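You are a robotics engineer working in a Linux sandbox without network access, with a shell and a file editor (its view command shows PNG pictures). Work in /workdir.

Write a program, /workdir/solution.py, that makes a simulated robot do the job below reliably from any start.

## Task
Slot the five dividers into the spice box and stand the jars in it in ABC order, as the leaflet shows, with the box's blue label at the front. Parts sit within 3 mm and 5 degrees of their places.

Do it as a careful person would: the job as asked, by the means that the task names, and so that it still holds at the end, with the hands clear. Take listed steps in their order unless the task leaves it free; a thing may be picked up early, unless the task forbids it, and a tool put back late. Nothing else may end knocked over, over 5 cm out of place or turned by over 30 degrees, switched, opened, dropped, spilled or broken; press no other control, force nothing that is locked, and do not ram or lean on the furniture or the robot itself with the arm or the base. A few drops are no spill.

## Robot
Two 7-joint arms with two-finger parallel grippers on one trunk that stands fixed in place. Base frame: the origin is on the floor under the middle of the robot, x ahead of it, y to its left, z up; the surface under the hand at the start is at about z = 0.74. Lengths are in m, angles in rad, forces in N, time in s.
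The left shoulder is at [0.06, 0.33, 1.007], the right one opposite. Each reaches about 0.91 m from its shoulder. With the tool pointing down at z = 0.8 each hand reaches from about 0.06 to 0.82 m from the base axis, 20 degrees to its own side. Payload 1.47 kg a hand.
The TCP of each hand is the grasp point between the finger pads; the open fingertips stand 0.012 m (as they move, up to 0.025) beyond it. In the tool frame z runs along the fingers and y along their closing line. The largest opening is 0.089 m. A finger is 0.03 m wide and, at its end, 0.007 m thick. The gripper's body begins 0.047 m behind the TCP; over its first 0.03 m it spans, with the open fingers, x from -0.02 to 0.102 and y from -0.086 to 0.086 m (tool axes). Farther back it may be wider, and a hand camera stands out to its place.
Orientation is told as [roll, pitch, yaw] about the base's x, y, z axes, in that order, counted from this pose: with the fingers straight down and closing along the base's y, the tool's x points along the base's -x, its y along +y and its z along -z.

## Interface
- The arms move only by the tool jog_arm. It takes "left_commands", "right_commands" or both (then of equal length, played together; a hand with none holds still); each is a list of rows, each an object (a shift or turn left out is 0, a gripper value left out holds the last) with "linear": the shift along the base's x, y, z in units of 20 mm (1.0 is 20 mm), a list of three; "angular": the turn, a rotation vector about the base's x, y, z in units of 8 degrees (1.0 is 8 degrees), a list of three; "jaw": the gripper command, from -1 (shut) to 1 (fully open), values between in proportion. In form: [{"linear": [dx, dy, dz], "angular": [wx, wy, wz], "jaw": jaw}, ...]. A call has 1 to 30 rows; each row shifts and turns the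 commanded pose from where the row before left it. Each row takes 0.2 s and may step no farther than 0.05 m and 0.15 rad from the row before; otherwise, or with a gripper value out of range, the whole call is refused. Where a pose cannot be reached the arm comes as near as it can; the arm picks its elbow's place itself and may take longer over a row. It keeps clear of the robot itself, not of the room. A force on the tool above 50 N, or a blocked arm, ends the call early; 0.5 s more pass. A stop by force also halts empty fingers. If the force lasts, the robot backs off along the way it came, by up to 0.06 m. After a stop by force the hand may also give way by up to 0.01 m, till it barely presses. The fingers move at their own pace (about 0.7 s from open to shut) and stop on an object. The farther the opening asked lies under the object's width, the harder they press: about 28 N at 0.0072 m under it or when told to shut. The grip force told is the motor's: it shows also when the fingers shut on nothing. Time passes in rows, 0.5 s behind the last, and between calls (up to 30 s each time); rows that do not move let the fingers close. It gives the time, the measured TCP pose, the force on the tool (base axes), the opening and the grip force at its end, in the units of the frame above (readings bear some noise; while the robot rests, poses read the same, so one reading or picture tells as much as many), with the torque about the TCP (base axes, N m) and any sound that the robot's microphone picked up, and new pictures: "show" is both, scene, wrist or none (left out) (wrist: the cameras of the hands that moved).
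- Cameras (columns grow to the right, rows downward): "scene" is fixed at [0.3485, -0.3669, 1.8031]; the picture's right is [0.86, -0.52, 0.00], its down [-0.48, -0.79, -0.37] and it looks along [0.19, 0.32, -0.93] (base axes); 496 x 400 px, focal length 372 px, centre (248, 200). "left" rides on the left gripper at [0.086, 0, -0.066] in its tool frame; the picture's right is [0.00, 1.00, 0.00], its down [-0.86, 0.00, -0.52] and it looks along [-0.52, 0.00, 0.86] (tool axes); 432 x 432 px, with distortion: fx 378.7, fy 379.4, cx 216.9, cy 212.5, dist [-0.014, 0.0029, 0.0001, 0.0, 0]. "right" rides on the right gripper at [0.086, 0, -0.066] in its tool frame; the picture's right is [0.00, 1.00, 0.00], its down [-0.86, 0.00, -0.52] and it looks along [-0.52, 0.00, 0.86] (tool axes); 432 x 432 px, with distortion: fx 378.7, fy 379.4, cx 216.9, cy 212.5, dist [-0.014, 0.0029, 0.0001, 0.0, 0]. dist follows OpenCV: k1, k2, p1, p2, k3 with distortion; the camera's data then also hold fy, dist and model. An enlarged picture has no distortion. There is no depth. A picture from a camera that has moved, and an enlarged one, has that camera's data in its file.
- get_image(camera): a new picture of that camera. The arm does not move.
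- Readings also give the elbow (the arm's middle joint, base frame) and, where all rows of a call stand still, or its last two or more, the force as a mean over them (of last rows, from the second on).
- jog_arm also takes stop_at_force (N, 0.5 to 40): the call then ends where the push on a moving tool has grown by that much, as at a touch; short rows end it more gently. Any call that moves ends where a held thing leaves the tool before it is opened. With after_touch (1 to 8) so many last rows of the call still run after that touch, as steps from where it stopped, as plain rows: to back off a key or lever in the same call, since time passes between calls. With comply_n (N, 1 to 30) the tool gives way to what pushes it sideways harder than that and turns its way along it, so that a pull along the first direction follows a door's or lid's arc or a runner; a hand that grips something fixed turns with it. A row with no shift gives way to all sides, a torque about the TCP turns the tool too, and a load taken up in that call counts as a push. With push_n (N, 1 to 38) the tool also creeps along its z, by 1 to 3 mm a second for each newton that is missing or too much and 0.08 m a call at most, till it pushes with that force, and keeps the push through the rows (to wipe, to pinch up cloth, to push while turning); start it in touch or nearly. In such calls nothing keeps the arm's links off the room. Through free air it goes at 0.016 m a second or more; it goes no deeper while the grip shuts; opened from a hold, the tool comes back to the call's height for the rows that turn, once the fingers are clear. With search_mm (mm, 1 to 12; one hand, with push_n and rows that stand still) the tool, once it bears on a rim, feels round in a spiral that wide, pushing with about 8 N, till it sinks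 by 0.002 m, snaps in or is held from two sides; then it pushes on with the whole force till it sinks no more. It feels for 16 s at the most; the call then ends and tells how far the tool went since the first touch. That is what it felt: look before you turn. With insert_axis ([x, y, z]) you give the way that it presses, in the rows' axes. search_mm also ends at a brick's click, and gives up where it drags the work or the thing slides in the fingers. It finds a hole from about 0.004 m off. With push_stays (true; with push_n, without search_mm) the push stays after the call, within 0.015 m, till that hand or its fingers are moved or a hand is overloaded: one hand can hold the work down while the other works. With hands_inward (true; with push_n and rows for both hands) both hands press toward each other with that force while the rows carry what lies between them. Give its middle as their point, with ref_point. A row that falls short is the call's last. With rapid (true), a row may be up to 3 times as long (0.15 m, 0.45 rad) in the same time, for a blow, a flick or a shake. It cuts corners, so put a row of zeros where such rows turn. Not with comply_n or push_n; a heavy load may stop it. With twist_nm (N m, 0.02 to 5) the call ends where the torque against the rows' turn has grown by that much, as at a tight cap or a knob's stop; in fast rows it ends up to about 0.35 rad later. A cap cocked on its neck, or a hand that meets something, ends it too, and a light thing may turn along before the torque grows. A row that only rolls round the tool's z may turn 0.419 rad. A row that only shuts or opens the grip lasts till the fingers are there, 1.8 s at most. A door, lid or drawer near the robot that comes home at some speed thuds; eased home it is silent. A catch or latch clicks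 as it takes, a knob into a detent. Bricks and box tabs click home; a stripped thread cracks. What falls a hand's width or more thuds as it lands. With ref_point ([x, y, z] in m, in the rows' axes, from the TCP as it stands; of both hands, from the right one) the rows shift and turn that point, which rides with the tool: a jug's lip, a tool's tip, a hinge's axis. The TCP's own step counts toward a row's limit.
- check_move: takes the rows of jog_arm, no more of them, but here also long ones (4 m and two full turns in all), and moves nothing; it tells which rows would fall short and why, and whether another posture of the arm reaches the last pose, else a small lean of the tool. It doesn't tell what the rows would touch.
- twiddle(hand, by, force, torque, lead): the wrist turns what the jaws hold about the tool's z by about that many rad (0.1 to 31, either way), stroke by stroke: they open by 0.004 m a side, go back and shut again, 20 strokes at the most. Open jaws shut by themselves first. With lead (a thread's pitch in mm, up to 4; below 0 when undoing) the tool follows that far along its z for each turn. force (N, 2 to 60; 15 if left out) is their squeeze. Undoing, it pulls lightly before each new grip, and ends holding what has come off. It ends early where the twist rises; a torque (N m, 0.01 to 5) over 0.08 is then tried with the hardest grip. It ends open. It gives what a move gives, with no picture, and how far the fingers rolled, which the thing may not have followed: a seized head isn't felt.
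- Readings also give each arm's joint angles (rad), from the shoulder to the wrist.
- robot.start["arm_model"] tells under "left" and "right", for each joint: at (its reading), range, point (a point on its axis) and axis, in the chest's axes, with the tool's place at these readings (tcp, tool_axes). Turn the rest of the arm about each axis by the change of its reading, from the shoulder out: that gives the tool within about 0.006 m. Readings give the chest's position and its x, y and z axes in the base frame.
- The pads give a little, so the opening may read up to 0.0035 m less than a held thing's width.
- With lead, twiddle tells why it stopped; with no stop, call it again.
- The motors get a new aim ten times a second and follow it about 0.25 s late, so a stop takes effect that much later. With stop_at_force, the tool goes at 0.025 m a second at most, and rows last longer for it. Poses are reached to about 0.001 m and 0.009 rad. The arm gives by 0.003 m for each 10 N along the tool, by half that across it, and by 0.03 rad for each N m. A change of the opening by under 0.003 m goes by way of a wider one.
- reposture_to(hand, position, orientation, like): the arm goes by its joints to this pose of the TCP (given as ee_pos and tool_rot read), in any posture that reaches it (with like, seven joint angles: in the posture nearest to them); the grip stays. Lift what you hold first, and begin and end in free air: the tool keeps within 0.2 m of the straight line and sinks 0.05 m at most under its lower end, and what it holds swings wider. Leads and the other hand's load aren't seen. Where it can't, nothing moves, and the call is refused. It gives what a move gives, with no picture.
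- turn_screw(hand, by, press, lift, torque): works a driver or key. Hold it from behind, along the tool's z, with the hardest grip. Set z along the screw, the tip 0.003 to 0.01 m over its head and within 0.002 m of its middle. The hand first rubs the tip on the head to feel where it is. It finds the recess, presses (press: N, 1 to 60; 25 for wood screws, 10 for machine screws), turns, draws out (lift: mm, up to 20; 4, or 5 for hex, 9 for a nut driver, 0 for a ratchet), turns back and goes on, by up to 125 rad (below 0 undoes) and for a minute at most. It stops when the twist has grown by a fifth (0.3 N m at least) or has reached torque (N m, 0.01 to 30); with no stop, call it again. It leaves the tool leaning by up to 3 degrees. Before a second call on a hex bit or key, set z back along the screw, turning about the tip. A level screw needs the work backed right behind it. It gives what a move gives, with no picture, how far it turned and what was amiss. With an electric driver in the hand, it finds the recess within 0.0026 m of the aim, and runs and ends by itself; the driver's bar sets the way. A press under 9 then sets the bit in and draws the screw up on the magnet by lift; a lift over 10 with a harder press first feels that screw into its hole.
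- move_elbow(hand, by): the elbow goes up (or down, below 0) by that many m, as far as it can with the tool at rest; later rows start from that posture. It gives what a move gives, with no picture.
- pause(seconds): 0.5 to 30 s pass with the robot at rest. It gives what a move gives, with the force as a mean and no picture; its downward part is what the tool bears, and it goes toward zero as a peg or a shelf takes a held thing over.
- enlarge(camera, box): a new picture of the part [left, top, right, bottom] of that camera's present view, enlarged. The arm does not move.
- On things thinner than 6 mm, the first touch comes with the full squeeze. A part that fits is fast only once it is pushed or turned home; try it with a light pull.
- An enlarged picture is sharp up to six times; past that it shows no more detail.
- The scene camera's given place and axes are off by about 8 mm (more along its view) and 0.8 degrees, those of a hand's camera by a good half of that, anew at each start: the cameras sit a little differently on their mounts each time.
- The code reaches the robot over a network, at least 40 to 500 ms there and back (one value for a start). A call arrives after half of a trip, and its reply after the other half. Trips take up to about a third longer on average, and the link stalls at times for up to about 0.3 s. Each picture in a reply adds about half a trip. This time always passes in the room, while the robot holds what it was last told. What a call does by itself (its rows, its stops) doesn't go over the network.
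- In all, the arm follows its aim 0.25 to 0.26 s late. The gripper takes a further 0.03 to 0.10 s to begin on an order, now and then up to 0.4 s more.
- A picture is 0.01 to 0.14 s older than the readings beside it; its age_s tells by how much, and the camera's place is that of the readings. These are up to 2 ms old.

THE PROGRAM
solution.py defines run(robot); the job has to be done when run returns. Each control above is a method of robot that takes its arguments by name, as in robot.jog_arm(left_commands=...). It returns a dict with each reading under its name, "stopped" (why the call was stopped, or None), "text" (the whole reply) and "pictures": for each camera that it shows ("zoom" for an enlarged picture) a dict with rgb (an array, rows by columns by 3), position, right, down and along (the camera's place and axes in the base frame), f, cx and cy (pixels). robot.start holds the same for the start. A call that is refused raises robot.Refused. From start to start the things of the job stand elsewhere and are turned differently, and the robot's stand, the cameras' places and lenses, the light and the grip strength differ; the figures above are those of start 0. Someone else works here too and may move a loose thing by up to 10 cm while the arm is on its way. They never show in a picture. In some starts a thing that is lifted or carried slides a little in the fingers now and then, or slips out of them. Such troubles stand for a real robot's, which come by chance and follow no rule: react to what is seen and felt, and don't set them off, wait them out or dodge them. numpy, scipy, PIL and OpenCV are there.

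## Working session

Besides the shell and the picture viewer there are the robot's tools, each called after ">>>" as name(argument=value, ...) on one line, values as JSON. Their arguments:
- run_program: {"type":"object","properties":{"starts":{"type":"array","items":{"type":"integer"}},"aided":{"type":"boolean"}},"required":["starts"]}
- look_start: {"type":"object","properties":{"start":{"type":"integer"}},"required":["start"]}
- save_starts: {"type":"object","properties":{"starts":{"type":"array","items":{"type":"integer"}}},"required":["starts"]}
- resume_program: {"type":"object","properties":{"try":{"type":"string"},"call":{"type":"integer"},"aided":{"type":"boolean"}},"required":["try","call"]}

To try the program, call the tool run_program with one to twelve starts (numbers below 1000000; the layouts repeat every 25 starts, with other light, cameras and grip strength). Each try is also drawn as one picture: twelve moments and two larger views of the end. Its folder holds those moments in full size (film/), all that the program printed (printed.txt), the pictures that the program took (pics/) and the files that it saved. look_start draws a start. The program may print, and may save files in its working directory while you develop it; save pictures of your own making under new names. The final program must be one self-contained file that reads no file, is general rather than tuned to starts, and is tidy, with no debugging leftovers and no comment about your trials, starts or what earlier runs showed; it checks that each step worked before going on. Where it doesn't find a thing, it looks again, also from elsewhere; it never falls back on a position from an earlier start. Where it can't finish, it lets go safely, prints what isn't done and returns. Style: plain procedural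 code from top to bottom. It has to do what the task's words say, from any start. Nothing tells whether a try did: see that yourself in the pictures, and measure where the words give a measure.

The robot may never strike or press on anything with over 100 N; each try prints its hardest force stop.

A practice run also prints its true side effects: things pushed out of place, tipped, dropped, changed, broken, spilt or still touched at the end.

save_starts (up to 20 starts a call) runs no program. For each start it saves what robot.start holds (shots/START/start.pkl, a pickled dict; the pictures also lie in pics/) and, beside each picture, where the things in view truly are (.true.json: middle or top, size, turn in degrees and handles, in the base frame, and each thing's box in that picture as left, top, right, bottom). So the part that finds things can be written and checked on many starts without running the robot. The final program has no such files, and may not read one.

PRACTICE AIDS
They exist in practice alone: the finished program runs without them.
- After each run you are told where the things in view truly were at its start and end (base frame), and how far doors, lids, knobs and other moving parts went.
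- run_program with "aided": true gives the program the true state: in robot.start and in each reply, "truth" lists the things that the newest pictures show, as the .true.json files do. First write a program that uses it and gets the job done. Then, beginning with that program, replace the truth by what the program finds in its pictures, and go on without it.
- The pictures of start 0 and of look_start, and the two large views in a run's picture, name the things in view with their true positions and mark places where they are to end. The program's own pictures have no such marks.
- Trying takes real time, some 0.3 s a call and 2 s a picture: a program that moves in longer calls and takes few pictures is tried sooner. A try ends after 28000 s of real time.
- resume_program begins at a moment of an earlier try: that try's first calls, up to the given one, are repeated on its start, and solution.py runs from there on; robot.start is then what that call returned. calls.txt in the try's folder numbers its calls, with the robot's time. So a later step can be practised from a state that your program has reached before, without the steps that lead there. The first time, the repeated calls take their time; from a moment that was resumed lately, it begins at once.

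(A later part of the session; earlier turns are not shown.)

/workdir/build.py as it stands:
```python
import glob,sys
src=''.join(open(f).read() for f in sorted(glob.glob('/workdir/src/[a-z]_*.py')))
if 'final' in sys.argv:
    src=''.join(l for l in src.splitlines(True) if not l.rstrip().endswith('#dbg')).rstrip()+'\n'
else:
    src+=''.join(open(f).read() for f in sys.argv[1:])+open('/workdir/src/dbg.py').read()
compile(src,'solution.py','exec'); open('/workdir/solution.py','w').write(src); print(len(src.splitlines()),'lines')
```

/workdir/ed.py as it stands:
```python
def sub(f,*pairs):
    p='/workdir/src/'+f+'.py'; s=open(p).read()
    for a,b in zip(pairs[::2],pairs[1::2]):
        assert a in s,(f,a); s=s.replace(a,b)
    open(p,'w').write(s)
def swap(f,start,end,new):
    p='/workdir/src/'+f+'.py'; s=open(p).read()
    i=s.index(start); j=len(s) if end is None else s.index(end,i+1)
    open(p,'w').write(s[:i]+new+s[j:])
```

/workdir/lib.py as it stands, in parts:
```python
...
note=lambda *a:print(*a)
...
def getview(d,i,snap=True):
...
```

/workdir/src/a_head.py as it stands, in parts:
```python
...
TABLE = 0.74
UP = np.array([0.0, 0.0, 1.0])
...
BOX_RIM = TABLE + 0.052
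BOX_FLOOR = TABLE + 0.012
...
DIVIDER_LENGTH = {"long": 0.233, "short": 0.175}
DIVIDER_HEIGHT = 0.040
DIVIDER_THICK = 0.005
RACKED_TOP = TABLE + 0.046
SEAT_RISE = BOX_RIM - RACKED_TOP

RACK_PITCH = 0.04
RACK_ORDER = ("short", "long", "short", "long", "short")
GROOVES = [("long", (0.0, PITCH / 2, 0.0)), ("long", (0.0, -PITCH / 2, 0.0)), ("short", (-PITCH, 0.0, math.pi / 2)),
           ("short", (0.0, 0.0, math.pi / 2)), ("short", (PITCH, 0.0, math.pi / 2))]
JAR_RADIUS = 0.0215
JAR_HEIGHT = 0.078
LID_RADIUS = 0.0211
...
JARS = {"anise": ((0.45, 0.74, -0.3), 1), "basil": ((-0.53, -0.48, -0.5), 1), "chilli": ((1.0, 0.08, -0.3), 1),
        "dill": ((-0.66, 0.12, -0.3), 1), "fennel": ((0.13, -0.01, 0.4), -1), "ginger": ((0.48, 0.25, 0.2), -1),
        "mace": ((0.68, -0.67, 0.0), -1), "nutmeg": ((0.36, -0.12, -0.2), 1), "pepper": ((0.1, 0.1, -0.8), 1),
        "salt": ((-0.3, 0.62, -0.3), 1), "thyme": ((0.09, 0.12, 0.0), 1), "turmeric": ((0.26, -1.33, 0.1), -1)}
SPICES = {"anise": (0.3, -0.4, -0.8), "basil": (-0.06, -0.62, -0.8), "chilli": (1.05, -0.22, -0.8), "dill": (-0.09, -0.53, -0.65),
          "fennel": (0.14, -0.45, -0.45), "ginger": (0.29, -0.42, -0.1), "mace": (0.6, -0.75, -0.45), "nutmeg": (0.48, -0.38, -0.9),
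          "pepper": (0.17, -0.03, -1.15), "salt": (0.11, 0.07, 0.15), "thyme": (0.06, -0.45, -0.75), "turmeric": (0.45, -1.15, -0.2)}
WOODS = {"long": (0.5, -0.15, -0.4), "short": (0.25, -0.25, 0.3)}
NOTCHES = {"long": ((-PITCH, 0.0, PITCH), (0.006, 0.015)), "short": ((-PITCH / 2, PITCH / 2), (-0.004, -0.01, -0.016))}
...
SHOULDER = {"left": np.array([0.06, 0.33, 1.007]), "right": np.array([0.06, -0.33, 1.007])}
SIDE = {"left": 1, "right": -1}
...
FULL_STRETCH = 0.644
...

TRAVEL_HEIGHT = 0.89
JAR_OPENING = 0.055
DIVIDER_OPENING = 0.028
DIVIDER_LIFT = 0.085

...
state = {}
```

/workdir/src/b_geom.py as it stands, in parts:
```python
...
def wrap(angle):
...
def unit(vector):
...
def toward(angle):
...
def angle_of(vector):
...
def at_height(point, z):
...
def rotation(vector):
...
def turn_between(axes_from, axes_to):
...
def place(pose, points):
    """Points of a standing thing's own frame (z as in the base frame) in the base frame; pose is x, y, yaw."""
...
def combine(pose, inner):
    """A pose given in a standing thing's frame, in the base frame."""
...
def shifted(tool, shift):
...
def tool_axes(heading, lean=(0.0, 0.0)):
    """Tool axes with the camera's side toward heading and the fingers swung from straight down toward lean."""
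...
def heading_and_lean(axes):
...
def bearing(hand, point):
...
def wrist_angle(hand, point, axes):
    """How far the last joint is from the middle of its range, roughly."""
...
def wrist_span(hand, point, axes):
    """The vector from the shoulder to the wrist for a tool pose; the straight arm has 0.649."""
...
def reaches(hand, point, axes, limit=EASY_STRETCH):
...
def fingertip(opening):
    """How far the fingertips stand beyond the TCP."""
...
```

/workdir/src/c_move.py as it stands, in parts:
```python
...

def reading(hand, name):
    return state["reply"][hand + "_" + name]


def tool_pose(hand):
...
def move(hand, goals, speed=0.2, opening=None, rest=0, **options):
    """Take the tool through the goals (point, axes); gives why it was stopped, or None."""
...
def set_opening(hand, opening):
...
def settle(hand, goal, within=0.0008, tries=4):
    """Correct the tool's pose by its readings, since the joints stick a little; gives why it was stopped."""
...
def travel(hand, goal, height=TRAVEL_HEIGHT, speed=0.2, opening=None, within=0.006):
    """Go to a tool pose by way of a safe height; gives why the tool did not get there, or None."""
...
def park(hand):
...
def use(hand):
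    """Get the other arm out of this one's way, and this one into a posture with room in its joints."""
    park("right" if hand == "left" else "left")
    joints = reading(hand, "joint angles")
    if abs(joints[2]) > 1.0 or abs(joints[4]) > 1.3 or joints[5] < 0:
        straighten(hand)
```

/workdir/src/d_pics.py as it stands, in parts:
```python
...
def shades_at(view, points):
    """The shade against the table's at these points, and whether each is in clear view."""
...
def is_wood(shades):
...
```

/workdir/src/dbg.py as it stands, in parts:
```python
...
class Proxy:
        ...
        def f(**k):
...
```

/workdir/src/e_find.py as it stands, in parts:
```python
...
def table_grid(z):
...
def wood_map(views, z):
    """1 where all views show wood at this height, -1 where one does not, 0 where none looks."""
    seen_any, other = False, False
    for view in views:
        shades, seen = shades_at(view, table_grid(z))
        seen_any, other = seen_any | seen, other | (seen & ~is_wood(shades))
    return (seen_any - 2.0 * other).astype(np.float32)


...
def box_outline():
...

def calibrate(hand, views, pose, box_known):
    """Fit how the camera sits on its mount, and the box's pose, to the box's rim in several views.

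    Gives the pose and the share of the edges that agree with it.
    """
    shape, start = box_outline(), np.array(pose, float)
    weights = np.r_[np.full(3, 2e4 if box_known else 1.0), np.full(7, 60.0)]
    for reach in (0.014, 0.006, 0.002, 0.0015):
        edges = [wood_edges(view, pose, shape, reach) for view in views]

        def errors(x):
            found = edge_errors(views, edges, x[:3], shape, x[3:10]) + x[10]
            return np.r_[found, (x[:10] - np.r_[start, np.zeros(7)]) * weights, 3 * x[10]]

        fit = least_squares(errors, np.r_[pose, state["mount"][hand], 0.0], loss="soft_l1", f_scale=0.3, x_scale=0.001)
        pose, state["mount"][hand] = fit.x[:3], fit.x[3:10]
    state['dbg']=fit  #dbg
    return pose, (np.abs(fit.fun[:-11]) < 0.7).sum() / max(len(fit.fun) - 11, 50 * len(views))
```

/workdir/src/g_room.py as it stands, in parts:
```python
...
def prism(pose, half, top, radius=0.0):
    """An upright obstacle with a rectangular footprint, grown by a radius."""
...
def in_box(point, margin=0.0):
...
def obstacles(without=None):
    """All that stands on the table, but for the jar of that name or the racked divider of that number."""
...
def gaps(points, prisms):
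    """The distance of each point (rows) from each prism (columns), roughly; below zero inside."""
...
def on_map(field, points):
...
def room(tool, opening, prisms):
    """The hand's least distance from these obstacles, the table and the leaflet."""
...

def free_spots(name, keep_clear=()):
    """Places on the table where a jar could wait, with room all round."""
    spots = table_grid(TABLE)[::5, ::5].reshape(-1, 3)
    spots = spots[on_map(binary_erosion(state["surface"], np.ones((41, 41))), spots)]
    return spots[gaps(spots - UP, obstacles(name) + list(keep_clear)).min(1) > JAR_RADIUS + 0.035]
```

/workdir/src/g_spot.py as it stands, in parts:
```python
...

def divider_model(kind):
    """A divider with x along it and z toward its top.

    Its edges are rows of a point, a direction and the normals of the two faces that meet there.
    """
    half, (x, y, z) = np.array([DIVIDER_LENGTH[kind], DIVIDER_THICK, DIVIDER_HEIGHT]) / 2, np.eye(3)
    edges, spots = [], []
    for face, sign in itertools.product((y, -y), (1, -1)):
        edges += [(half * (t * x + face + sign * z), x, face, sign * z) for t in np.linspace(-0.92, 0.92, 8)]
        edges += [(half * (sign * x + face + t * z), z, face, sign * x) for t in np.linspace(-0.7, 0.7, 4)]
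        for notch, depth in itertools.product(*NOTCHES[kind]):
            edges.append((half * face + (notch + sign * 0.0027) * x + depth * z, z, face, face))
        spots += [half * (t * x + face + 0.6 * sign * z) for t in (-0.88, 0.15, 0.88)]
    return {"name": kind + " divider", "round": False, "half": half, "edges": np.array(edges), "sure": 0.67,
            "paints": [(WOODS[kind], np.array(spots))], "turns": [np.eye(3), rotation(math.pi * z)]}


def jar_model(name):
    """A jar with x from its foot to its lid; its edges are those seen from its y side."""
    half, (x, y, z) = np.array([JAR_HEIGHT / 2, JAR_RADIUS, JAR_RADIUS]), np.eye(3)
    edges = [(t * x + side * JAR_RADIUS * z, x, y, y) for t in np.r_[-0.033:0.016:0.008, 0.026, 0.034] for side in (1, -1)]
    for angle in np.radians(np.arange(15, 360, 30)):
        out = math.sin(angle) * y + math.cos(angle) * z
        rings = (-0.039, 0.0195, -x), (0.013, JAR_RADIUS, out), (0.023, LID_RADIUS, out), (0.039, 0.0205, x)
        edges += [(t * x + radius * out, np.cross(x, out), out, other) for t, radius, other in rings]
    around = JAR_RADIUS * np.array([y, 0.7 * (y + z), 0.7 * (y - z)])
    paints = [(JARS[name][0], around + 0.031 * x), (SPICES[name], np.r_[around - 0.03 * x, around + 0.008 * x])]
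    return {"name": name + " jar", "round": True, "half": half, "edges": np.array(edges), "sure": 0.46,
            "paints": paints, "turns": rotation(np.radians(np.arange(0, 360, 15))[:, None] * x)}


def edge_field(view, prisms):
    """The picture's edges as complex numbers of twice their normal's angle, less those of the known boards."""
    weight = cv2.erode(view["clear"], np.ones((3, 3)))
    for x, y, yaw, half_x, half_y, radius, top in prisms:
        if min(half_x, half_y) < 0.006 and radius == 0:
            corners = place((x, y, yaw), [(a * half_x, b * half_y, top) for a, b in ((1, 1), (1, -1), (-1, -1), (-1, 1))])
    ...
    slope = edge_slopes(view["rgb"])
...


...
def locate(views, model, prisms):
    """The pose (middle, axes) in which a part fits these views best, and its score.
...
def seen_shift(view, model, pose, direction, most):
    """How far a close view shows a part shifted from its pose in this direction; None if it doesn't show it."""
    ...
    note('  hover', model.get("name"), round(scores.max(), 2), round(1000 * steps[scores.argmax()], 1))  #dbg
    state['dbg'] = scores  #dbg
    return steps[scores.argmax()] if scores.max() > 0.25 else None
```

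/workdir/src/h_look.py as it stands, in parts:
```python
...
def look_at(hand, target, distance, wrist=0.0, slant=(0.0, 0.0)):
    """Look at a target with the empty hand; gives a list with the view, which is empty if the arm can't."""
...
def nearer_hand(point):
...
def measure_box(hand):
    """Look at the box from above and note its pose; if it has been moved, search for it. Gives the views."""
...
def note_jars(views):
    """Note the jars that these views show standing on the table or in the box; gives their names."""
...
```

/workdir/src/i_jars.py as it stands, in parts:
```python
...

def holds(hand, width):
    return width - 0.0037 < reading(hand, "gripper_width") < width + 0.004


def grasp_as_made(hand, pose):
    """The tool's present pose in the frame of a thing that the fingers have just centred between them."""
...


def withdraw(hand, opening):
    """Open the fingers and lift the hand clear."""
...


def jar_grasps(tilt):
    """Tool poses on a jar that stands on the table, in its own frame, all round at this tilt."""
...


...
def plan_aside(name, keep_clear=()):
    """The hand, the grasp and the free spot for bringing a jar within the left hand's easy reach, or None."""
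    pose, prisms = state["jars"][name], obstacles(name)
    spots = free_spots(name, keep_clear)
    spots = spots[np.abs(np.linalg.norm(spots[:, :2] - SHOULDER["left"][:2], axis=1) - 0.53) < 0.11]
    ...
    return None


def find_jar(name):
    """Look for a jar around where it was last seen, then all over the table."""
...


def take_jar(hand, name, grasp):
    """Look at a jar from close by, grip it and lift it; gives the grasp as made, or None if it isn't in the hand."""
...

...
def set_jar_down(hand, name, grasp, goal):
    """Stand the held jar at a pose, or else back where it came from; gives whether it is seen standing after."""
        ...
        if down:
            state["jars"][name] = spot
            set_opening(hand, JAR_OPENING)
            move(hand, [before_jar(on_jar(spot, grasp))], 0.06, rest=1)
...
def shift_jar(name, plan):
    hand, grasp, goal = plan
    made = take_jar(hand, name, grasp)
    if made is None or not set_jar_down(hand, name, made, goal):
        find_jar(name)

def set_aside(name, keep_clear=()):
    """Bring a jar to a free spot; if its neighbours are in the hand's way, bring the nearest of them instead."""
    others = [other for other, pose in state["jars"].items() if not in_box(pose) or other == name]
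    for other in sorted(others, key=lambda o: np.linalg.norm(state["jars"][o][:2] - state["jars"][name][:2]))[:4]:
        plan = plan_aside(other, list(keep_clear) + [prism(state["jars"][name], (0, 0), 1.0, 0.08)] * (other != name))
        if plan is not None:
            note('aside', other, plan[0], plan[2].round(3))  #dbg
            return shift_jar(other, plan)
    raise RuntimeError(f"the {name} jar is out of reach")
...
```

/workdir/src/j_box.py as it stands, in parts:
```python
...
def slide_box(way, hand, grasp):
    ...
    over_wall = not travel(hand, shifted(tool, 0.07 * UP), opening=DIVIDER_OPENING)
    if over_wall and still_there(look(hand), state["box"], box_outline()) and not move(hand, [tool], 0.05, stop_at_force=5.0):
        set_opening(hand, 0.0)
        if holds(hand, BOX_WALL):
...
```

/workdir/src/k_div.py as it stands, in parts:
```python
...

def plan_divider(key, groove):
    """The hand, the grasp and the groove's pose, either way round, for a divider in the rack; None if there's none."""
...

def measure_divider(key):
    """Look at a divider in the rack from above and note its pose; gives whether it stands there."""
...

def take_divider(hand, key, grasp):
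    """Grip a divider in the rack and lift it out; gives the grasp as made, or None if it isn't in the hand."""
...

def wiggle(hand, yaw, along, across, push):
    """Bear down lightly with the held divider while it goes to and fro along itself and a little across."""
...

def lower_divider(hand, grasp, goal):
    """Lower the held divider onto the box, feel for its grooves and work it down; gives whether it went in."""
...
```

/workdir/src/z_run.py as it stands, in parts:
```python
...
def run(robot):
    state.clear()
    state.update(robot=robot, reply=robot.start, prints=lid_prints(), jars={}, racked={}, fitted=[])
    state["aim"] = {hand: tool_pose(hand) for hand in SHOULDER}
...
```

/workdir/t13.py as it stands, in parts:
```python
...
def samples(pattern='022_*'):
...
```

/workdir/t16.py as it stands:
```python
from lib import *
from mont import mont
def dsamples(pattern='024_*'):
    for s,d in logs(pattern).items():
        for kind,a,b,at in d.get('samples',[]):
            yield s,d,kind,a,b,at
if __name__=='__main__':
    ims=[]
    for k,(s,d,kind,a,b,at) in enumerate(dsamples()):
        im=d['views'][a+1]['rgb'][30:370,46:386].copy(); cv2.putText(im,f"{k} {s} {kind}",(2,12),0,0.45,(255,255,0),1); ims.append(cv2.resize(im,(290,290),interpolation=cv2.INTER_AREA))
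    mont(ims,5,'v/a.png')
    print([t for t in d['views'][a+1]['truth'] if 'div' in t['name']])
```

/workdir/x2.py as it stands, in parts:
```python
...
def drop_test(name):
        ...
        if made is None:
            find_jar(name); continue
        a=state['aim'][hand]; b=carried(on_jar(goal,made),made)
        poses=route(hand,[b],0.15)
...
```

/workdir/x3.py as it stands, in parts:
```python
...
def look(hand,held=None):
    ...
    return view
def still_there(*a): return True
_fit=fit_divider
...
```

```bash
cd /workdir && cat > src/h_pick.py <<'E'
# ---------------------------------------------------------------- picking up a part in any pose

def holds(hand, width):
    return width - 0.0037 < reading(hand, "gripper_width") < width + 0.004


def withdraw(hand, opening):
    """Open the fingers and lift the hand clear, and note where that was."""
    set_opening(hand, opening)
    point, axes = state["aim"][hand] = tool_pose(hand)
    state["let go at"] = point
    move(hand, [(at_height(point, max(point[2] + 0.02, TRAVEL_HEIGHT)), axes)], 0.08, rest=1)


def on_part(pose, grip):
    """The tool pose for a grip that is given in a part's frame."""
    return pose[0] + pose[1] @ grip["point"], pose[1] @ grip["axes"]


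def backed(tool, distance):
    return shifted(tool, -distance * tool[1][:, 2])


def effort(hand, pose, grip, prisms):
    """What it costs a hand to hold a part at this pose, in tilt, stretch, twist and lack of room; None if it can't."""
    tool = on_part(pose, grip)
    tilt = math.acos(np.clip(-tool[1][2, 2], -1, 1))
    tools = [tool, backed(tool, 0.07), shifted(tool, 0.09 * UP)]
    if tilt > 1.0 or not all(reaches(hand, *each, FULL_STRETCH) for each in tools):
        return None
    free = min(room(backed(tool, distance), grip["opening"], prisms) for distance in (0.0, 0.03, 0.07))
    stretch = max(np.linalg.norm(wrist_span(hand, *each)) for each in tools)
    failures = sum(np.linalg.norm(tool[0] - point) < 0.01 and np.allclose(tool[1], axes, atol=0.2) for point, axes in state["failed"])
    cost = tilt ** 2 + 6 * max(stretch - 0.61, 0) + 0.02 * wrist_angle(hand, *tool) ** 2 + 100 * max(0.004 - free, 0)
    return cost + failures if free > 0.0005 else None


def ways_to_grip(model, pose, prisms):
    """The ways to grip a part at this pose, easiest first, as (effort, hand, the grip's number, the part's pose)."""
    options = []
    for hand, (number, grip), turn in itertools.product(SHOULDER, enumerate(model["grips"]), model["turns"]):
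        turned = pose[0], pose[1] @ turn
        options.append((effort(hand, turned, grip, prisms), hand, number, turned))
    return sorted((option for option in options if option[0] is not None), key=lambda option: option[0])


def resting_poses(model, up, near, prisms):
    """Poses on the free table within reach, the nearest first, with that axis of the part pointing up."""
    spots = free_spots(prisms)
    spots = spots[np.min([np.abs(np.linalg.norm(spots[:, :2] - point[:2], axis=1) - 0.5) for point in SHOULDER.values()], 0) < 0.14]
    for spot in spots[np.argsort(np.linalg.norm(spots[:, :2] - near[:2], axis=1))][:400:5]:
        for heading in np.radians(np.arange(0, 360, 30)):
            pose = spot + model["half"][up] * UP, rotation(heading * UP) @ np.roll(np.eye(3), 2 - up, axis=0)
            spine = spot + np.linspace(-1, 1, 7)[:, None] * model["half"][0] * pose[1][:, 0]
            if gaps(spine - UP, prisms).min() > 0.05 and on_map(state["surface"], spine + (spine - spot) * 0.2).all():
                yield pose


def plan_pick(model, pose, prisms, onward):
    """Choose how to grip a part; onward holds the effort that follows for each hand and grip that can place it.

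    Gives the hand, the grip's number and the part's pose. If none of those grips can be had, it gives another
    one with a resting pose where they can; if there's no grip at all, None.
    """
    options = ways_to_grip(model, pose, prisms)
    direct = [option for option in options if option[1:3] in onward]
    if direct:
        return *min(direct, key=lambda option: option[0] + onward[option[1:3]][0])[1:], None
    for _, hand, number, turned in options[:8]:
        grip = model["grips"][number]
        rests = (rest for rest in resting_poses(model, grip["up"], pose[0], prisms) if effort(hand, rest, grip, prisms) is not None)
        for rest in itertools.islice(rests, 12):
            if any(option[1:3] in onward for option in ways_to_grip(model, rest, prisms)):
                return hand, number, turned, rest
    return None


def take_part(hand, model, pose, grip, lift):
    """Look at a part from close by, grip it and lift it; gives the grip as made, or None if it isn't in the hand."""
    tool, state["let go at"] = on_part(pose, grip), pose[0]
    state["failed"].append(tool)
    use(hand)
    if travel(hand, backed(tool, 0.07), max(TRAVEL_HEIGHT, tool[0][2] + lift), opening=grip["opening"]):
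        return None
    shift = seen_shift(look(hand), model, pose, tool[1][:, 1], 0.025 if model["round"] else 0.002)
    if shift is None:
        return None
    tool = shifted(tool, shift * tool[1][:, 1] * model["round"])
    if not (move(hand, [backed(tool, 0.06), tool], 0.05, stop_at_force=5.0) or settle(hand, tool, 0.001, 3)):
        if grip["plunge"] and move(hand, [backed(tool, -grip["plunge"])], 0.01, stop_at_force=2.0):
            move(hand, [backed(tool_pose(hand), 0.0015)], rest=1)
        set_opening(hand, 0.0)
        point, axes = tool_pose(hand)
        note('gripped', reading(hand, 'gripper_width'), (1000 * (point - tool[0]) @ axes).round(1), reading(hand, 'wrist_force'), reading(hand, 'ft_torque'))  #dbg
        look(hand)  #dbg
        if holds(hand, grip["width"]):
            state["failed"].pop()
            offset, pitch = (point - tool[0]) @ tool[1] * [1, 0, 1], turn_between(tool[1], axes) @ tool[1] * [0, 1, 0]
            move(hand, [shifted(tool, lift * UP)], 0.06, rest=1)
            if holds(hand, grip["width"]):
                return dict(grip, point=grip["point"] + grip["axes"] @ offset, axes=grip["axes"] @ rotation(pitch))
    note('LOST', model["name"], reading(hand, 'gripper_width'), tool_pose(hand)[0] - tool[0])  #dbg
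    withdraw(hand, grip["opening"])
    return None


def put_part_down(hand, grip, poses):
    """Lower the held part till it touches, at the first of these poses that the arm gets to, and let go of it."""
    for pose in poses:
        tool = on_part(pose, grip)
        stopped = travel(hand, shifted(tool, 0.09 * UP), TURNING_HEIGHT, 0.15)
        if not holds(hand, grip["width"]):
            break
        if not stopped:
            if not (move(hand, [shifted(tool, 0.01 * UP)], 0.05, stop_at_force=3.0) or settle(hand, shifted(tool, 0.01 * UP), 0.001, 2)):
                move(hand, [shifted(tool, -0.008 * UP)], 0.015, stop_at_force=2.0)
            break
    note('put down', (1000 * (tool_pose(hand)[0] - tool[0])).round(1), reading(hand, 'gripper_width'))  #dbg
    withdraw(hand, grip["opening"])


def look_around(spot):
    """Views of a place from three sides."""
    hand, target = nearer_hand(spot - [0.0, -0.05, 0.0]), at_height(spot, TABLE + 0.03)
    return [view for wrist, slant in ((1.3, 0.35), (0.0, 0.0), (-1.3, 0.35))
            for view in look_at(hand, target, 0.38, wrist, -slant * toward(bearing(hand, target) + wrist)[:2])]


def find_part(model, key, near):
    """Search for a jar (key: its name) or a divider (key: its number), around this place first and then farther off.

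    Gives its pose; for a jar that is seen standing it notes that and gives None.
    """
    grid = [np.array([x, y, 0.0]) for x in (0.38, 0.58, 0.78) for y in np.arange(-0.6, 0.7, 0.2)]
    spots, best = [at_height(near, 0.0)] + sorted(grid, key=lambda spot: np.linalg.norm(spot[:2] - near[:2]))[:14], (0.0, None)
    for spot in spots:
        for _ in range(2):
            views = look_around(spot)
            if key in note_jars(views):
                return None
            pose, score = locate(views, model, obstacles(key)) if len(views) > 1 else (None, 0.0)
            note('located', model["name"], spot.round(2), round(score, 2), pose and (pose[0].round(3), pose[1][2].round(2)))  #dbg
            best = max(best, (score, pose), key=lambda found: found[0])
            if score < model["sure"] - 0.25 or np.linalg.norm(pose[0][:2] - spot[:2]) < 0.1:
                break
            spot = pose[0]
        if best[0] > model["sure"]:
            break
    if best[0] < model["sure"] - 0.1:
        raise RuntimeError(f"the {model['name']} was not found")
    return best[1]


E
cat > /tmp/p.py <<'E'
from ed import *
swap('g_spot','def divider_model','def edge_field','''def grips_on(point, slopes, up, depth, width, plunge=0.0):
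    """Grips in a part's frame, with the camera to either side.

    The fingers come in over the part's axis number up, at these angles (degrees) to its x, and the TCP stays that
    far short of the point. With a plunge they go on by that much, or till they touch what the part lies on.
    """
    grips, x, side = [], np.eye(3)[0], np.eye(3)[up]
    for slope, flip in itertools.product(np.radians(slopes), (1, -1)):
        fingers, closing = -math.cos(slope) * x - math.sin(slope) * side, flip * np.cross(x, side)
        grips.append({"point": np.array(point) - depth * fingers, "axes": np.stack([np.cross(closing, fingers), closing, fingers], 1),
                      "up": up, "width": width, "opening": max(width + 0.012, 0.022), "plunge": plunge, "along": point[0]})
    return grips


def divider_model(kind):
    """A divider with x along it and z toward its top.

    Its edges are rows of a point, a direction and the normals of the two faces that meet there.
    """
    half, (x, y, z) = np.array([DIVIDER_LENGTH[kind], DIVIDER_THICK, DIVIDER_HEIGHT]) / 2, np.eye(3)
    edges, spots, grips = [], [], []
    for face, sign in itertools.product((y, -y), (1, -1)):
        edges += [(half * (t * x + face + sign * z), x, face, sign * z) for t in np.linspace(-0.92, 0.92, 8)]
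        edges += [(half * (sign * x + face + t * z), z, face, sign * x) for t in np.linspace(-0.7, 0.7, 4)]
        for notch, depth in itertools.product(*NOTCHES[kind]):
            edges.append((half * face + (notch + sign * 0.0027) * x + depth * z, z, face, face))
        spots += [half * (t * x + face + 0.6 * sign * z) for t in (-0.88, 0.15, 0.88)]
    for along in (0.0, 0.03, 0.06, half[0] - 0.012, half[0] + 0.002):
        grips += grips_on((along, 0.0, 0.012), (90, 76, 64, 104), 2, 0.012, DIVIDER_THICK)
        for sign in (1, -1)[:1 + (along > 0)]:
            grips += grips_on((sign * along, half[1], 0.0), (90, 78, 102), 1, fingertip(0.052), DIVIDER_HEIGHT, 0.009)
    return {"name": kind + " divider", "round": False, "half": half, "edges": np.array(edges), "sure": 0.68, "grips": grips,
            "paints": [(WOODS[kind], np.array(spots))], "turns": [np.eye(3), rotation(math.pi * z)]}


def jar_model(name):
    """A jar with x from its foot to its lid; its edges are those seen from its y side."""
    half, (x, y, z) = np.array([JAR_HEIGHT / 2, JAR_RADIUS, JAR_RADIUS]), np.eye(3)
    edges = [(t * x + side * JAR_RADIUS * z, x, y, y) for t in np.r_[-0.033:0.016:0.008, 0.026, 0.034] for side in (1, -1)]
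    for angle in np.radians(np.arange(15, 360, 30)):
        out = math.sin(angle) * y + math.cos(angle) * z
        rings = (-0.039, 0.0195, -x), (0.013, JAR_RADIUS, out), (0.023, LID_RADIUS, out), (0.039, 0.0205, x)
        edges += [(t * x + radius * out, np.cross(x, out), out, other) for t, radius, other in rings]
    around = JAR_RADIUS * np.array([y, 0.7 * (y + z), 0.7 * (y - z)])
    paints = [(JARS[name][0], around + 0.031 * x), (SPICES[name], np.r_[around - 0.03 * x, around + 0.008 * x])]
    places = (0.024, (0, 20, 40, 52, 70, 90)), (0.0, (70, 90, 110)), (-0.024, (90, 110, 128, 140))
    grips = [grip for along, slopes in places for grip in grips_on((along, 0.0, 0.0), slopes, 1, 0.012, 2 * JAR_RADIUS)]
    return {"name": name + " jar", "round": True, "half": half, "edges": np.array(edges), "sure": 0.54, "grips": grips,
            "paints": paints, "turns": rotation(np.radians(np.arange(0, 360, 15))[:, None] * x)}


def rim_model():
    points, normals = box_outline()
    ups = np.tile(UP, (len(points), 1))
    return {"round": False, "edges": np.stack([points, np.cross(normals, UP), ups, ups], 1)}


''')
sub('g_spot',"    state['dbg'] = scores  #dbg\n","")
swap('e_find','def still_there','def calibrate','')
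swap('g_room','def free_spots',None,'''def free_spots(prisms):
    """Places on the table where a jar could wait, with room all round."""
    spots = table_grid(TABLE)[::5, ::5].reshape(-1, 3)
    spots = spots[on_map(binary_erosion(state["surface"], np.ones((41, 41))), spots)]
    return spots[gaps(spots - UP, prisms).min(1) > JAR_RADIUS + 0.035]


''')
sub('a_head','TRAVEL_HEIGHT = 0.89\n','TRAVEL_HEIGHT = 0.89\nTURNING_HEIGHT = 0.93\nMEETING_POINT = np.array([0.5, 0.0, 0.98])\n','SEAT_RISE = BOX_RIM - RACKED_TOP\n','')
swap('i_jars','def holds','def grasp_as_made','')
swap('i_jars','def withdraw','def jar_grasps','')
sub('i_jars','free_spots(name, keep_clear)','free_spots(prisms + list(keep_clear))')
swap('i_jars','def find_jar','def take_jar','''def right_jar(name, pose):
    """Pick up a jar that has fallen and stand it on a free spot, or first lay it where that can be done."""
    model, prisms, onward = jar_model(name), obstacles(name), {}
    if pose[1][2, 0] > 0.97 and pose[0][2] < BOX_FLOOR + JAR_HEIGHT / 2 + 0.004:
        pose = pose[0], pose[1] @ rotation(math.pi * UP)
    for hand, (number, grip) in itertools.product(SHOULDER, enumerate(model["grips"])):
        for rest in resting_poses(model, 0, pose[0], prisms) if grip["axes"][0, 2] < -0.6 else []:
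            cost = effort(hand, rest, grip, prisms)
            if cost is not None and cost < 1.2:
                onward[hand, number] = cost, rest
                break
    plan = plan_pick(model, pose, prisms, onward)
    if plan is None:
        raise RuntimeError(f"the fallen {name} jar is out of reach")
    hand, number, pose, rest = plan
    note('right jar', name, hand, number, np.degrees(heading_and_lean(on_part(pose, model["grips"][number])[1])[1]).round(), rest is None)  #dbg
    made = take_part(hand, model, pose, model["grips"][number], 0.09)
    if made is not None:
        put_part_down(hand, made, [rest or onward[hand, number][1], pose])


def find_jar(name, near):
    """Find a jar, which may have been moved or have fallen, and see to it that it stands."""
    for _ in range(7):
        if name in note_jars(look_at(nearer_hand(near + [0.0, 0.12, 0.0]), at_height(near, TABLE + 0.04), 0.38)):
            return
        pose = find_part(jar_model(name), name, near)
        if pose is None:
            return
        right_jar(name, pose)
        near = state["let go at"]
    raise RuntimeError(f"the fallen {name} jar could not be stood up")


''')
sub('i_jars','''    made = take_jar(hand, name, grasp)
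    if made is None or not set_jar_down(hand, name, made, goal):
        find_jar(name)''','''    state["let go at"] = state["jars"][name]
    made = take_jar(hand, name, grasp)
    if made is None or not set_jar_down(hand, name, made, goal):
        find_jar(name, state["let go at"])''','''            state["jars"][name] = spot
''','''            state["jars"][name] = state["let go at"] = spot
''','''        find_jar(name)
    for attempt''','''        find_jar(name, np.array([0.6, 0.25, 0.0]))
    for attempt''')
sub('j_box','''    if over_wall and still_there(look(hand), state["box"], box_outline()) and not move(hand, [tool], 0.05, stop_at_force=5.0):
''','''    rim = at_height(state["box"], 0.0), rotation(state["box"][2] * UP)
    seen = over_wall and seen_shift(look(hand), rim_model(), rim, tool[1][:, 1], 0.002) is not None
    if seen and not move(hand, [tool], 0.05, stop_at_force=5.0):
''')
swap('k_div','def plan_divider','def measure_divider','''def standing(pose, top):
    """The pose (middle, axes) of a divider that stands at this x, y and yaw with its top at this height."""
    return at_height(pose, top - DIVIDER_HEIGHT / 2), rotation(pose[2] * UP)


def plan_handover(giver, grip, taker, new_grip):
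    """A pose in the air at which one hand holds a divider across its height and the other gets at its top."""
    for swing in (0.0, 0.35, -0.35, 0.7, -0.7):
        side = toward(SIDE[taker] * math.pi / 2 + swing)
        face, top = unit(UP - side), unit(UP + side)
        pose = MEETING_POINT, np.stack([np.cross(face, top), face, top], 1)
        tools = (giver, on_part(pose, grip)), (taker, on_part(pose, new_grip))
        if all(reaches(hand, *tool) and abs(wrist_angle(hand, *tool)) < 2.2 for hand, tool in tools):
            return pose
    return None


def ways_into(model, groove, prisms):
    """For each hand and grip that gets a divider into its grooves: the effort, its pose there and the handover."""
    ways, grips = {}, model["grips"]
    for cost, hand, number, seat in reversed(ways_to_grip(model, standing(groove, BOX_RIM), prisms)):
        if grips[number]["along"] == 0:
            ways[hand, number] = cost + 0.1 * (hand == "left"), seat, None
    for (taker, new_number), (cost, seat, _) in sorted(ways.items(), key=lambda way: -way[1][0]):
        for number, grip in enumerate(grips):
            if grip["up"] == 1 and 0.05 < abs(grip["along"]) < model["half"][0]:
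                meeting = plan_handover(other(taker), grip, taker, grips[new_number])
                if meeting is not None:
                    ways[other(taker), number] = cost + 5 * abs(grip["along"]), seat, (meeting, grips[new_number])
    return ways


''')
swap('k_div','def take_divider','def wiggle','''def hand_over(giver, grip, meeting, new_grip):
    """Pass the held divider to the other hand; gives whether that holds it."""
    taker, held, tool = other(giver), on_part(meeting, grip), on_part(meeting, new_grip)
    there = not (travel(giver, held, TURNING_HEIGHT, 0.15) or settle(giver, held, 0.001, 3)) and holds(giver, grip["width"])
    if there and not travel(taker, backed(tool, 0.07), opening=DIVIDER_OPENING):
        look(taker)  #dbg
        if not (move(taker, [tool], 0.05, stop_at_force=5.0) or settle(taker, tool, 0.001, 3)):
            set_opening(taker, 0.0)
            note('handed', reading(taker, 'gripper_width'), reading(taker, 'wrist_force'), reading(giver, 'gripper_width'), reading(giver, 'wrist_force'))  #dbg
            look(taker)  #dbg
            if holds(taker, DIVIDER_THICK):
                set_opening(giver, grip["opening"])
                move(giver, [backed(held, 0.08)], 0.08)
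                park(giver)
                return True
        set_opening(taker, DIVIDER_OPENING)
        move(taker, [backed(tool, 0.08)], 0.08)
    note('NO HANDOVER')  #dbg
    park(taker)
    return False


''')
swap('k_div','def lower_divider',None,'''def lower_divider(hand, grip, seat):
    """Bring the held divider over the box, feel for its grooves and work it down; gives whether it went in."""
    tool, yaw = on_part(seat, grip), angle_of(seat[1][:, 0])
    above = shifted(tool, (DIVIDER_HEIGHT + 0.01) * UP)
    if travel(hand, shifted(tool, DIVIDER_LIFT * UP), tool[0][2] + DIVIDER_LIFT, 0.15):
        return False
    look(hand)  #dbg
    if move(hand, [above], 0.06, rest=1) or settle(hand, above, 0.001, 3):
        return False
    move(hand, [shifted(tool, (DIVIDER_HEIGHT - 0.006) * UP)], 0.015, stop_at_force=0.6)
    aside, weave = np.r_[0, np.ones(29), 0], np.sin(np.linspace(0, 6 * math.pi, 31))
    sweeps = [0.0, 0.001, -0.001, 0.0, 0.002, -0.002]
    for _ in range(12):
        height = tool_pose(hand)[0][2] - tool[0][2]
        note('lowered', (1000 * (tool_pose(hand)[0] - tool[0]) @ seat[1]).round(1), np.degrees(turn_between(tool[1], tool_pose(hand)[1])).round(2), reading(hand, 'wrist_force'), reading(hand, 'ft_torque'))  #dbg
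        if height < 0.003 or not holds(hand, DIVIDER_THICK):
            break
        if height < DIVIDER_HEIGHT - 0.005:
            wiggle(hand, yaw, 0.001, 0.001 * weave, 3.0)
        elif sweeps:
            wiggle(hand, yaw, 0.003 if len(sweeps) > 3 else 0.0045, sweeps.pop(0) * aside, 1.0)
    return height < 0.012 and holds(hand, DIVIDER_THICK)


def press_divider(hand, kind, groove):
    """Press a divider home near both its ends with the shut fingers; gives whether its top lies at its height."""
    heights = []
    heading = groove[2] + math.pi * (abs(wrap(groove[2] - heading_and_lean(tool_pose(hand)[1])[0])) > math.pi / 2)
    for end in (1, -1):
        top = place(groove, (end * (DIVIDER_LENGTH[kind] / 2 - 0.027), 0.0, BOX_RIM + fingertip(0.0)))
        travel(hand, (top + 0.018 * UP, tool_axes(heading)), 0.845, opening=0.0)
        move(hand, [(top - 0.005 * UP, tool_axes(heading))], 0.02, stop_at_force=8.0)
        heights.append(tool_pose(hand)[0][2] - top[2])
    note('pressed', (1000 * np.array(heights)).round(1))  #dbg
    return max(np.abs(heights)) < 0.0025


def move_divider(model, key, pose, groove):
    """Take a divider from this pose toward its grooves; gives the hand that put it in, or None if it's elsewhere."""
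    prisms = obstacles(key)
    onward = ways_into(model, groove, prisms)
    plan = plan_pick(model, pose, prisms, onward)
    if plan is None:
        raise RuntimeError(f"a {model['name']} is out of reach")
    hand, number, pose, rest = plan
    _, seat, handover = onward.get((hand, number), (0.0, None, None))
    note('move divider', hand, number, model["grips"][number]["along"], model["grips"][number]["up"], 'rest' * (rest is not None), 'handover' * (handover is not None))  #dbg
    if handover:
        use(other(hand))
    grip = take_part(hand, model, pose, model["grips"][number], DIVIDER_LIFT)
    if grip is None:
        return None
    if handover and hand_over(hand, grip, *handover):
        hand, grip, handover = other(hand), handover[1], None
    if not (rest or handover) and lower_divider(hand, grip, seat):
        withdraw(hand, grip["opening"])
        return hand
    note('NOT IN', reading(hand, 'gripper_width'), tool_pose(hand)[0])  #dbg
    rests = (rest for rest in resting_poses(model, grip["up"], pose[0], prisms) if effort(hand, rest, grip, prisms) is not None)
    put_part_down(hand, grip, ([rest] if rest else list(itertools.islice(rests, 2))) + [pose])
    return None


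def fit_divider(kind, spot):
    """Take a divider of this kind from the rack and slot it into its grooves; if it ends elsewhere, fetch it there."""
    model = divider_model(kind)
    key = min((k for k in state["racked"] if RACK_ORDER[k] == kind),
              key=lambda k: np.linalg.norm(state["racked"][k][:2] - SHOULDER["right"][:2]))
    state["let go at"] = state["racked"][key]
    for attempt in range(8):
        measure_box("right")
        if attempt == 0 and measure_divider(key):
            pose = standing(state["racked"][key], RACKED_TOP)
        else:
            pose = find_part(model, key, state["let go at"])
        if pose[1][2, 2] < -0.7:
            pose = pose[0], pose[1] * [1, -1, -1]
        groove = combine(state["box"], spot)
        hand = move_divider(model, key, pose, groove)
        if hand and (press_divider(hand, kind, groove) or press_divider(hand, kind, groove)):
            del state["racked"][key]
            state["fitted"].append((kind, spot))
            return
    raise RuntimeError(f"a {kind} divider could not be fitted")


''')
sub('c_move','''    park("right" if hand == "left" else "left")''','    park(other(hand))','def reading(','''def other(hand):
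    return "right" if hand == "left" else "left"


def reading(''')
sub('i_jars','''    others = [other for other, pose in state["jars"].items() if not in_box(pose) or other == name]
    for other in sorted(others, key=lambda o: np.linalg.norm(state["jars"][o][:2] - state["jars"][name][:2]))[:4]:
        plan = plan_aside(other, list(keep_clear) + [prism(state["jars"][name], (0, 0), 1.0, 0.08)] * (other != name))
        if plan is not None:
            note('aside', other, plan[0], plan[2].round(3))  #dbg
            return shift_jar(other, plan)''','''    jars = [jar for jar, pose in state["jars"].items() if not in_box(pose) or jar == name]
    for jar in sorted(jars, key=lambda each: np.linalg.norm(state["jars"][each][:2] - state["jars"][name][:2]))[:4]:
        plan = plan_aside(jar, list(keep_clear) + [prism(state["jars"][name], (0, 0), 1.0, 0.08)] * (jar != name))
        if plan is not None:
            note('aside', jar, plan[0], plan[2].round(3))  #dbg
            return shift_jar(jar, plan)''')
sub('e_find','''    seen_any, other = False, False
    for view in views:
        shades, seen = shades_at(view, table_grid(z))
        seen_any, other = seen_any | seen, other | (seen & ~is_wood(shades))
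    return (seen_any - 2.0 * other).astype(np.float32)''','''    seen_any, denied = False, False
    for view in views:
        shades, seen = shades_at(view, table_grid(z))
        seen_any, denied = seen_any | seen, denied | (seen & ~is_wood(shades))
    return (seen_any - 2.0 * denied).astype(np.float32)''')
sub('g_spot','np.cross(x, out), out, other) for t, radius, other in rings]','np.cross(x, out), out, end) for t, radius, end in rings]')
sub('z_run','racked={}, fitted=[])','racked={}, fitted=[], failed=[])')
E
PYTHONPATH=/workdir python /tmp/p.py; python build.py; grep -n "SEAT_RISE\|DIVIDER_LIFT" src/*.py | cut -c1-110
cat > t22.py <<'E'
from t16 import *
import t13,time,sys
from multiprocessing import Pool
import lib
lib.note=lambda *a:None
cv2.setNumThreads(1)
D=list(dsamples()); J=[x for x in t13.samples() if x[5] and x[5][0]['centre'][2]>0]
def desc(model,plan):
    if plan is None: return 'NONE'
    hand,n,pose,rest=plan; g=model['grips'][n]; t=on_part(pose,g)
    return f"{hand} up{g['up']} along {g['along']:.3f} slope {math.degrees(math.acos(-g['axes'][0,2])):.0f} tilt {math.degrees(math.acos(-t[1][2,2])):.0f} wrist {math.degrees(wrist_angle(hand,*t)):.0f} room {1000*room(t,g['opening'],PR):.1f} {'REST' if rest else ''}"
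def div(k):
    global PR
    s,d,kind,a,b,at=D[k]; state.update(d['state']); views=[getview(d,i) for i in range(a,b)]; state['failed']=[]
    model=divider_model(kind); PR=prisms=obstacles(); pose,score=locate(views,model,prisms)
    if pose[1][2, 2] < -0.7: pose = pose[0], pose[1] * [1, -1, -1]
    t=time.time(); spot=GROOVES[0 if kind=='long' else 3][1]
    onward=ways_into(model,combine(state['box'],spot),prisms); plan=plan_pick(model,pose,prisms,onward)
    return f"{k} {kind} {pose[0].round(3)} up {pose[1][2,2]:.2f} ways {len(onward)} {desc(model,plan)} t {time.time()-t:.1f}"
def jar(k):
    global PR
    s,d,name,a,b,T=J[k]; state.update(d['state']); views=[getview(d,i) for i in range(b-3,b)]; state['failed']=[]
    model=jar_model(name); PR=prisms=obstacles(name); pose,score=locate(views,model,prisms); out=['NONE']
    t=time.time()
    def fake(m,p,pr,on,f=plan_pick):
        plan=f(m,p,pr,on); out[0]=desc(m,plan)+f' ways {len(on)}'; return None
    lib.plan_pick=fake
    try: right_jar(name,pose)
    except RuntimeError: pass
    lib.plan_pick=fake.__defaults__[0]
    return f"{k} {name} {pose[0].round(3)} tilt {T[0]['tilt']} {out[0]} t {time.time()-t:.1f}"
if __name__=='__main__':
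    np.set_printoptions(suppress=True)
    P=Pool(2)
    if 'd' in sys.argv[1]: print('\n'.join(P.map(div,range(len(D)))))
    if 'j' in sys.argv[1]: print('\n'.join(P.map(jar,range(len(J)))))
E
OMP_NUM_THREADS=1 python t22.py dj
```

```text
1795 lines
src/a_head.py:77:DIVIDER_LIFT = 0.085
src/k_div.py:85:    if travel(hand, shifted(tool, DIVIDER_LIFT * UP), tool[0][2] + DIVIDER_LIFT, 0.15):
src/k_div.py:130:    grip = take_part(hand, model, pose, model["grips"][number], DIVIDER_LIFT)
0 long [ 0.525 -0.411  0.766] up 1.00 ways 54 right up2 along 0.000 slope 90 tilt 1 wrist 88 room 12.1  t 0.4
1 long [ 0.597 -0.416  0.777] up 1.00 ways 54 right up2 along 0.000 slope 90 tilt 1 wrist 88 room 4.0  t 0.4
2 short [ 0.483 -0.39   0.781] up 1.00 ways 52 right up2 along 0.000 slope 90 tilt 1 wrist 84 room 20.1  t 0.5
3 short [ 0.436 -0.14   0.777] up -0.07 ways 52 left up1 along -0.060 slope 90 tilt 14 wrist 58 room 5.7  t 0.4
4 short [ 0.633 -0.424  0.782] up 1.00 ways 52 right up2 along 0.000 slope 90 tilt 2 wrist 85 room 20.1  t 0.4
5 short [ 0.428 -0.321  0.775] up 0.99 ways 52 right up2 along 0.000 slope 90 tilt 9 wrist 56 room 15.6  t 0.4
6 short [ 0.458 -0.098  0.795] up 0.01 ways 52 left up1 along -0.060 slope 90 tilt 0 wrist 50 room 5.5  t 0.4
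7 short [ 0.407 -0.302  0.744] up 0.02 ways 52 right up1 along -0.075 slope 78 tilt 12 wrist 45 room 1.5  t 0.4
8 short [ 0.524 -0.232  0.76 ] up 0.94 ways 52 right up2 along 0.089 slope 90 tilt 19 wrist 16 room 5.1 REST t 0.6
9 short [ 0.544 -0.237  0.75 ] up 0.08 ways 52 right up1 along -0.060 slope 90 tilt 4 wrist 0 room 4.8  t 0.3
10 short [ 0.595 -0.286  0.743] up -0.01 ways 52 right up1 along 0.060 slope 90 tilt 0 wrist 36 room 2.9  t 0.4
11 short [ 0.497 -0.168  0.796] up -0.01 ways 52 left up1 along -0.060 slope 90 tilt 0 wrist 81 room 6.0  t 0.4
12 short [ 0.477 -0.11   0.798] up -0.01 ways 52 left up1 along -0.060 slope 90 tilt 2 wrist 53 room 10.1  t 0.4
13 short [ 0.565 -0.249  0.76 ] up 1.00 ways 52 right up2 along 0.000 slope 90 tilt 0 wrist 22 room 9.7  t 0.4
14 short [ 0.456 -0.312  0.78 ] up 1.00 ways 52 right up2 along 0.000 slope 90 tilt 0 wrist 58 room 19.6  t 0.4
15 short [ 0.507 -0.235  0.744] up -0.00 ways 52 right up1 along 0.060 slope 90 tilt 0 wrist -15 room 3.3  t 0.4
16 short [ 0.507 -0.235  0.744] up 0.00 ways 52 right up1 along -0.060 slope 90 tilt 0 wrist -11 room 3.1  t 0.4
17 short [0.516 0.011 0.796] up 0.00 ways 52 left up1 along -0.060 slope 90 tilt 0 wrist 47 room 6.6  t 0.5
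18 short [0.516 0.011 0.796] up -0.00 ways 52 left up1 along -0.060 slope 90 tilt 0 wrist 47 room 6.5  t 0.3
19 short [ 0.601 -0.202  0.763] up 0.02 ways 52 right up1 along -0.060 slope 90 tilt 2 wrist 34 room 9.8  t 0.4
0 basil [ 0.617 -0.163  0.762] tilt 90 right up1 along 0.024 slope 52 tilt 38 wrist -79 room 1.2  ways 16 t 1.2
1 chilli [ 0.577 -0.119  0.78 ] tilt 180 right up1 along -0.024 slope 140 tilt 38 wrist 61 room 12.9 REST ways 16 t 2.6
2 dill [ 0.581 -0.003  0.762] tilt 90 right up1 along 0.024 slope 90 tilt 7 wrist -12 room 3.7 REST ways 16 t 2.2
3 fennel [0.463 0.057 0.762] tilt 90 NONE ways 16 t 1.3
4 basil [ 0.59  -0.015  0.762] tilt 90 right up1 along 0.024 slope 52 tilt 38 wrist -100 room 1.4  ways 16 t 1.3
5 chilli [0.5   0.09  0.762] tilt 90 right up1 along 0.024 slope 90 tilt 3 wrist 44 room 4.8 REST ways 16 t 2.2
6 dill [0.696 0.013 0.762] tilt 90 left up1 along -0.024 slope 90 tilt 8 wrist 44 room 3.5 REST ways 16 t 1.4
7 ginger [ 0.447 -0.037  0.813] tilt 90 left up1 along 0.024 slope 40 tilt 50 wrist 73 room 2.1  ways 16 t 1.1
8 mace [0.607 0.163 0.762] tilt 90 left up1 along 0.024 slope 90 tilt 0 wrist 23 room 5.7 REST ways 16 t 1.6
9 pepper [0.461 0.091 0.761] tilt 90 left up1 along 0.000 slope 90 tilt 6 wrist 1 room 3.9 REST ways 16 t 1.9
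10 salt [0.507 0.162 0.762] tilt 90 right up1 along 0.000 slope 90 tilt 5 wrist -13 room 4.6 REST ways 16 t 1.7
11 chilli [0.487 0.085 0.762] tilt 90 NONE ways 16 t 1.3
12 dill [ 0.591 -0.146  0.762] tilt 90 right up1 along 0.024 slope 90 tilt 3 wrist -19 room 4.8 REST ways 16 t 1.5
13 fennel [0.403 0.057 0.762] tilt 90 NONE ways 16 t 1.3
14 mace [ 0.44  -0.001  0.804] tilt 126 left up1 along -0.024 slope 128 tilt 3 wrist -55 room 9.0 REST ways 16 t 3.6
15 nutmeg [ 0.401 -0.057  0.808] tilt 121 right up1 along 0.000 slope 110 tilt 10 wrist -15 room 2.1 REST ways 16 t 1.5
16 salt [ 0.457 -0.041  0.829] tilt 60 left up1 along 0.024 slope 40 tilt 21 wrist 35 room 4.6  ways 16 t 1.1
17 basil [0.647 0.021 0.763] tilt 90 right up1 along 0.024 slope 52 tilt 36 wrist -113 room 3.0  ways 16 t 1.2
18 fennel [0.481 0.107 0.762] tilt 90 NONE ways 16 t 1.2
19 pepper [0.38  0.114 0.762] tilt 90 right up1 along 0.024 slope 52 tilt 37 wrist 80 room 1.5  ways 16 t 1.2
20 salt [0.496 0.165 0.78 ] tilt 123 left up1 along 0.000 slope 110 tilt 14 wrist -47 room 6.8 REST ways 16 t 1.8
21 chilli [0.609 0.198 0.762] tilt 90 left up1 along 0.024 slope 90 tilt 6 wrist 80 room 4.7 REST ways 16 t 1.8
22 fennel [0.57  0.163 0.762] tilt 90 NONE ways 16 t 1.3
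23 mace [0.528 0.026 0.871] tilt 0 left up1 along 0.024 slope 0 tilt 8 wrist 6 room 70.5  ways 16 t 1.2
24 nutmeg [ 0.535 -0.019  0.83 ] tilt 19 right up1 along 0.024 slope 20 tilt 4 wrist 46 room 24.9  ways 16 t 1.3
25 salt [0.462 0.083 0.806] tilt 53 left up1 along 0.024 slope 20 tilt 35 wrist 14 room 5.1  ways 16 t 1.5
26 basil [ 0.552 -0.023  0.807] tilt 52 right up1 along 0.024 slope 20 tilt 39 wrist 11 room 6.5  ways 16 t 1.3
27 mace [0.485 0.142 0.762] tilt 90 left up1 along 0.024 slope 90 tilt 7 wrist 24 room 3.6 REST ways 16 t 1.6
28 nutmeg [ 0.487 -0.08   0.808] tilt 54 left up1 along 0.024 slope 20 tilt 34 wrist -67 room 8.1  ways 16 t 1.4
29 pepper [0.433 0.054 0.805] tilt 55 left up1 along 0.024 slope 20 tilt 37 wrist 12 room 3.8  ways 16 t 1.3
30 salt [0.552 0.019 0.828] tilt 67 right up1 along 0.024 slope 40 tilt 36 wrist -26 room 8.0  ways 16 t 1.4
```

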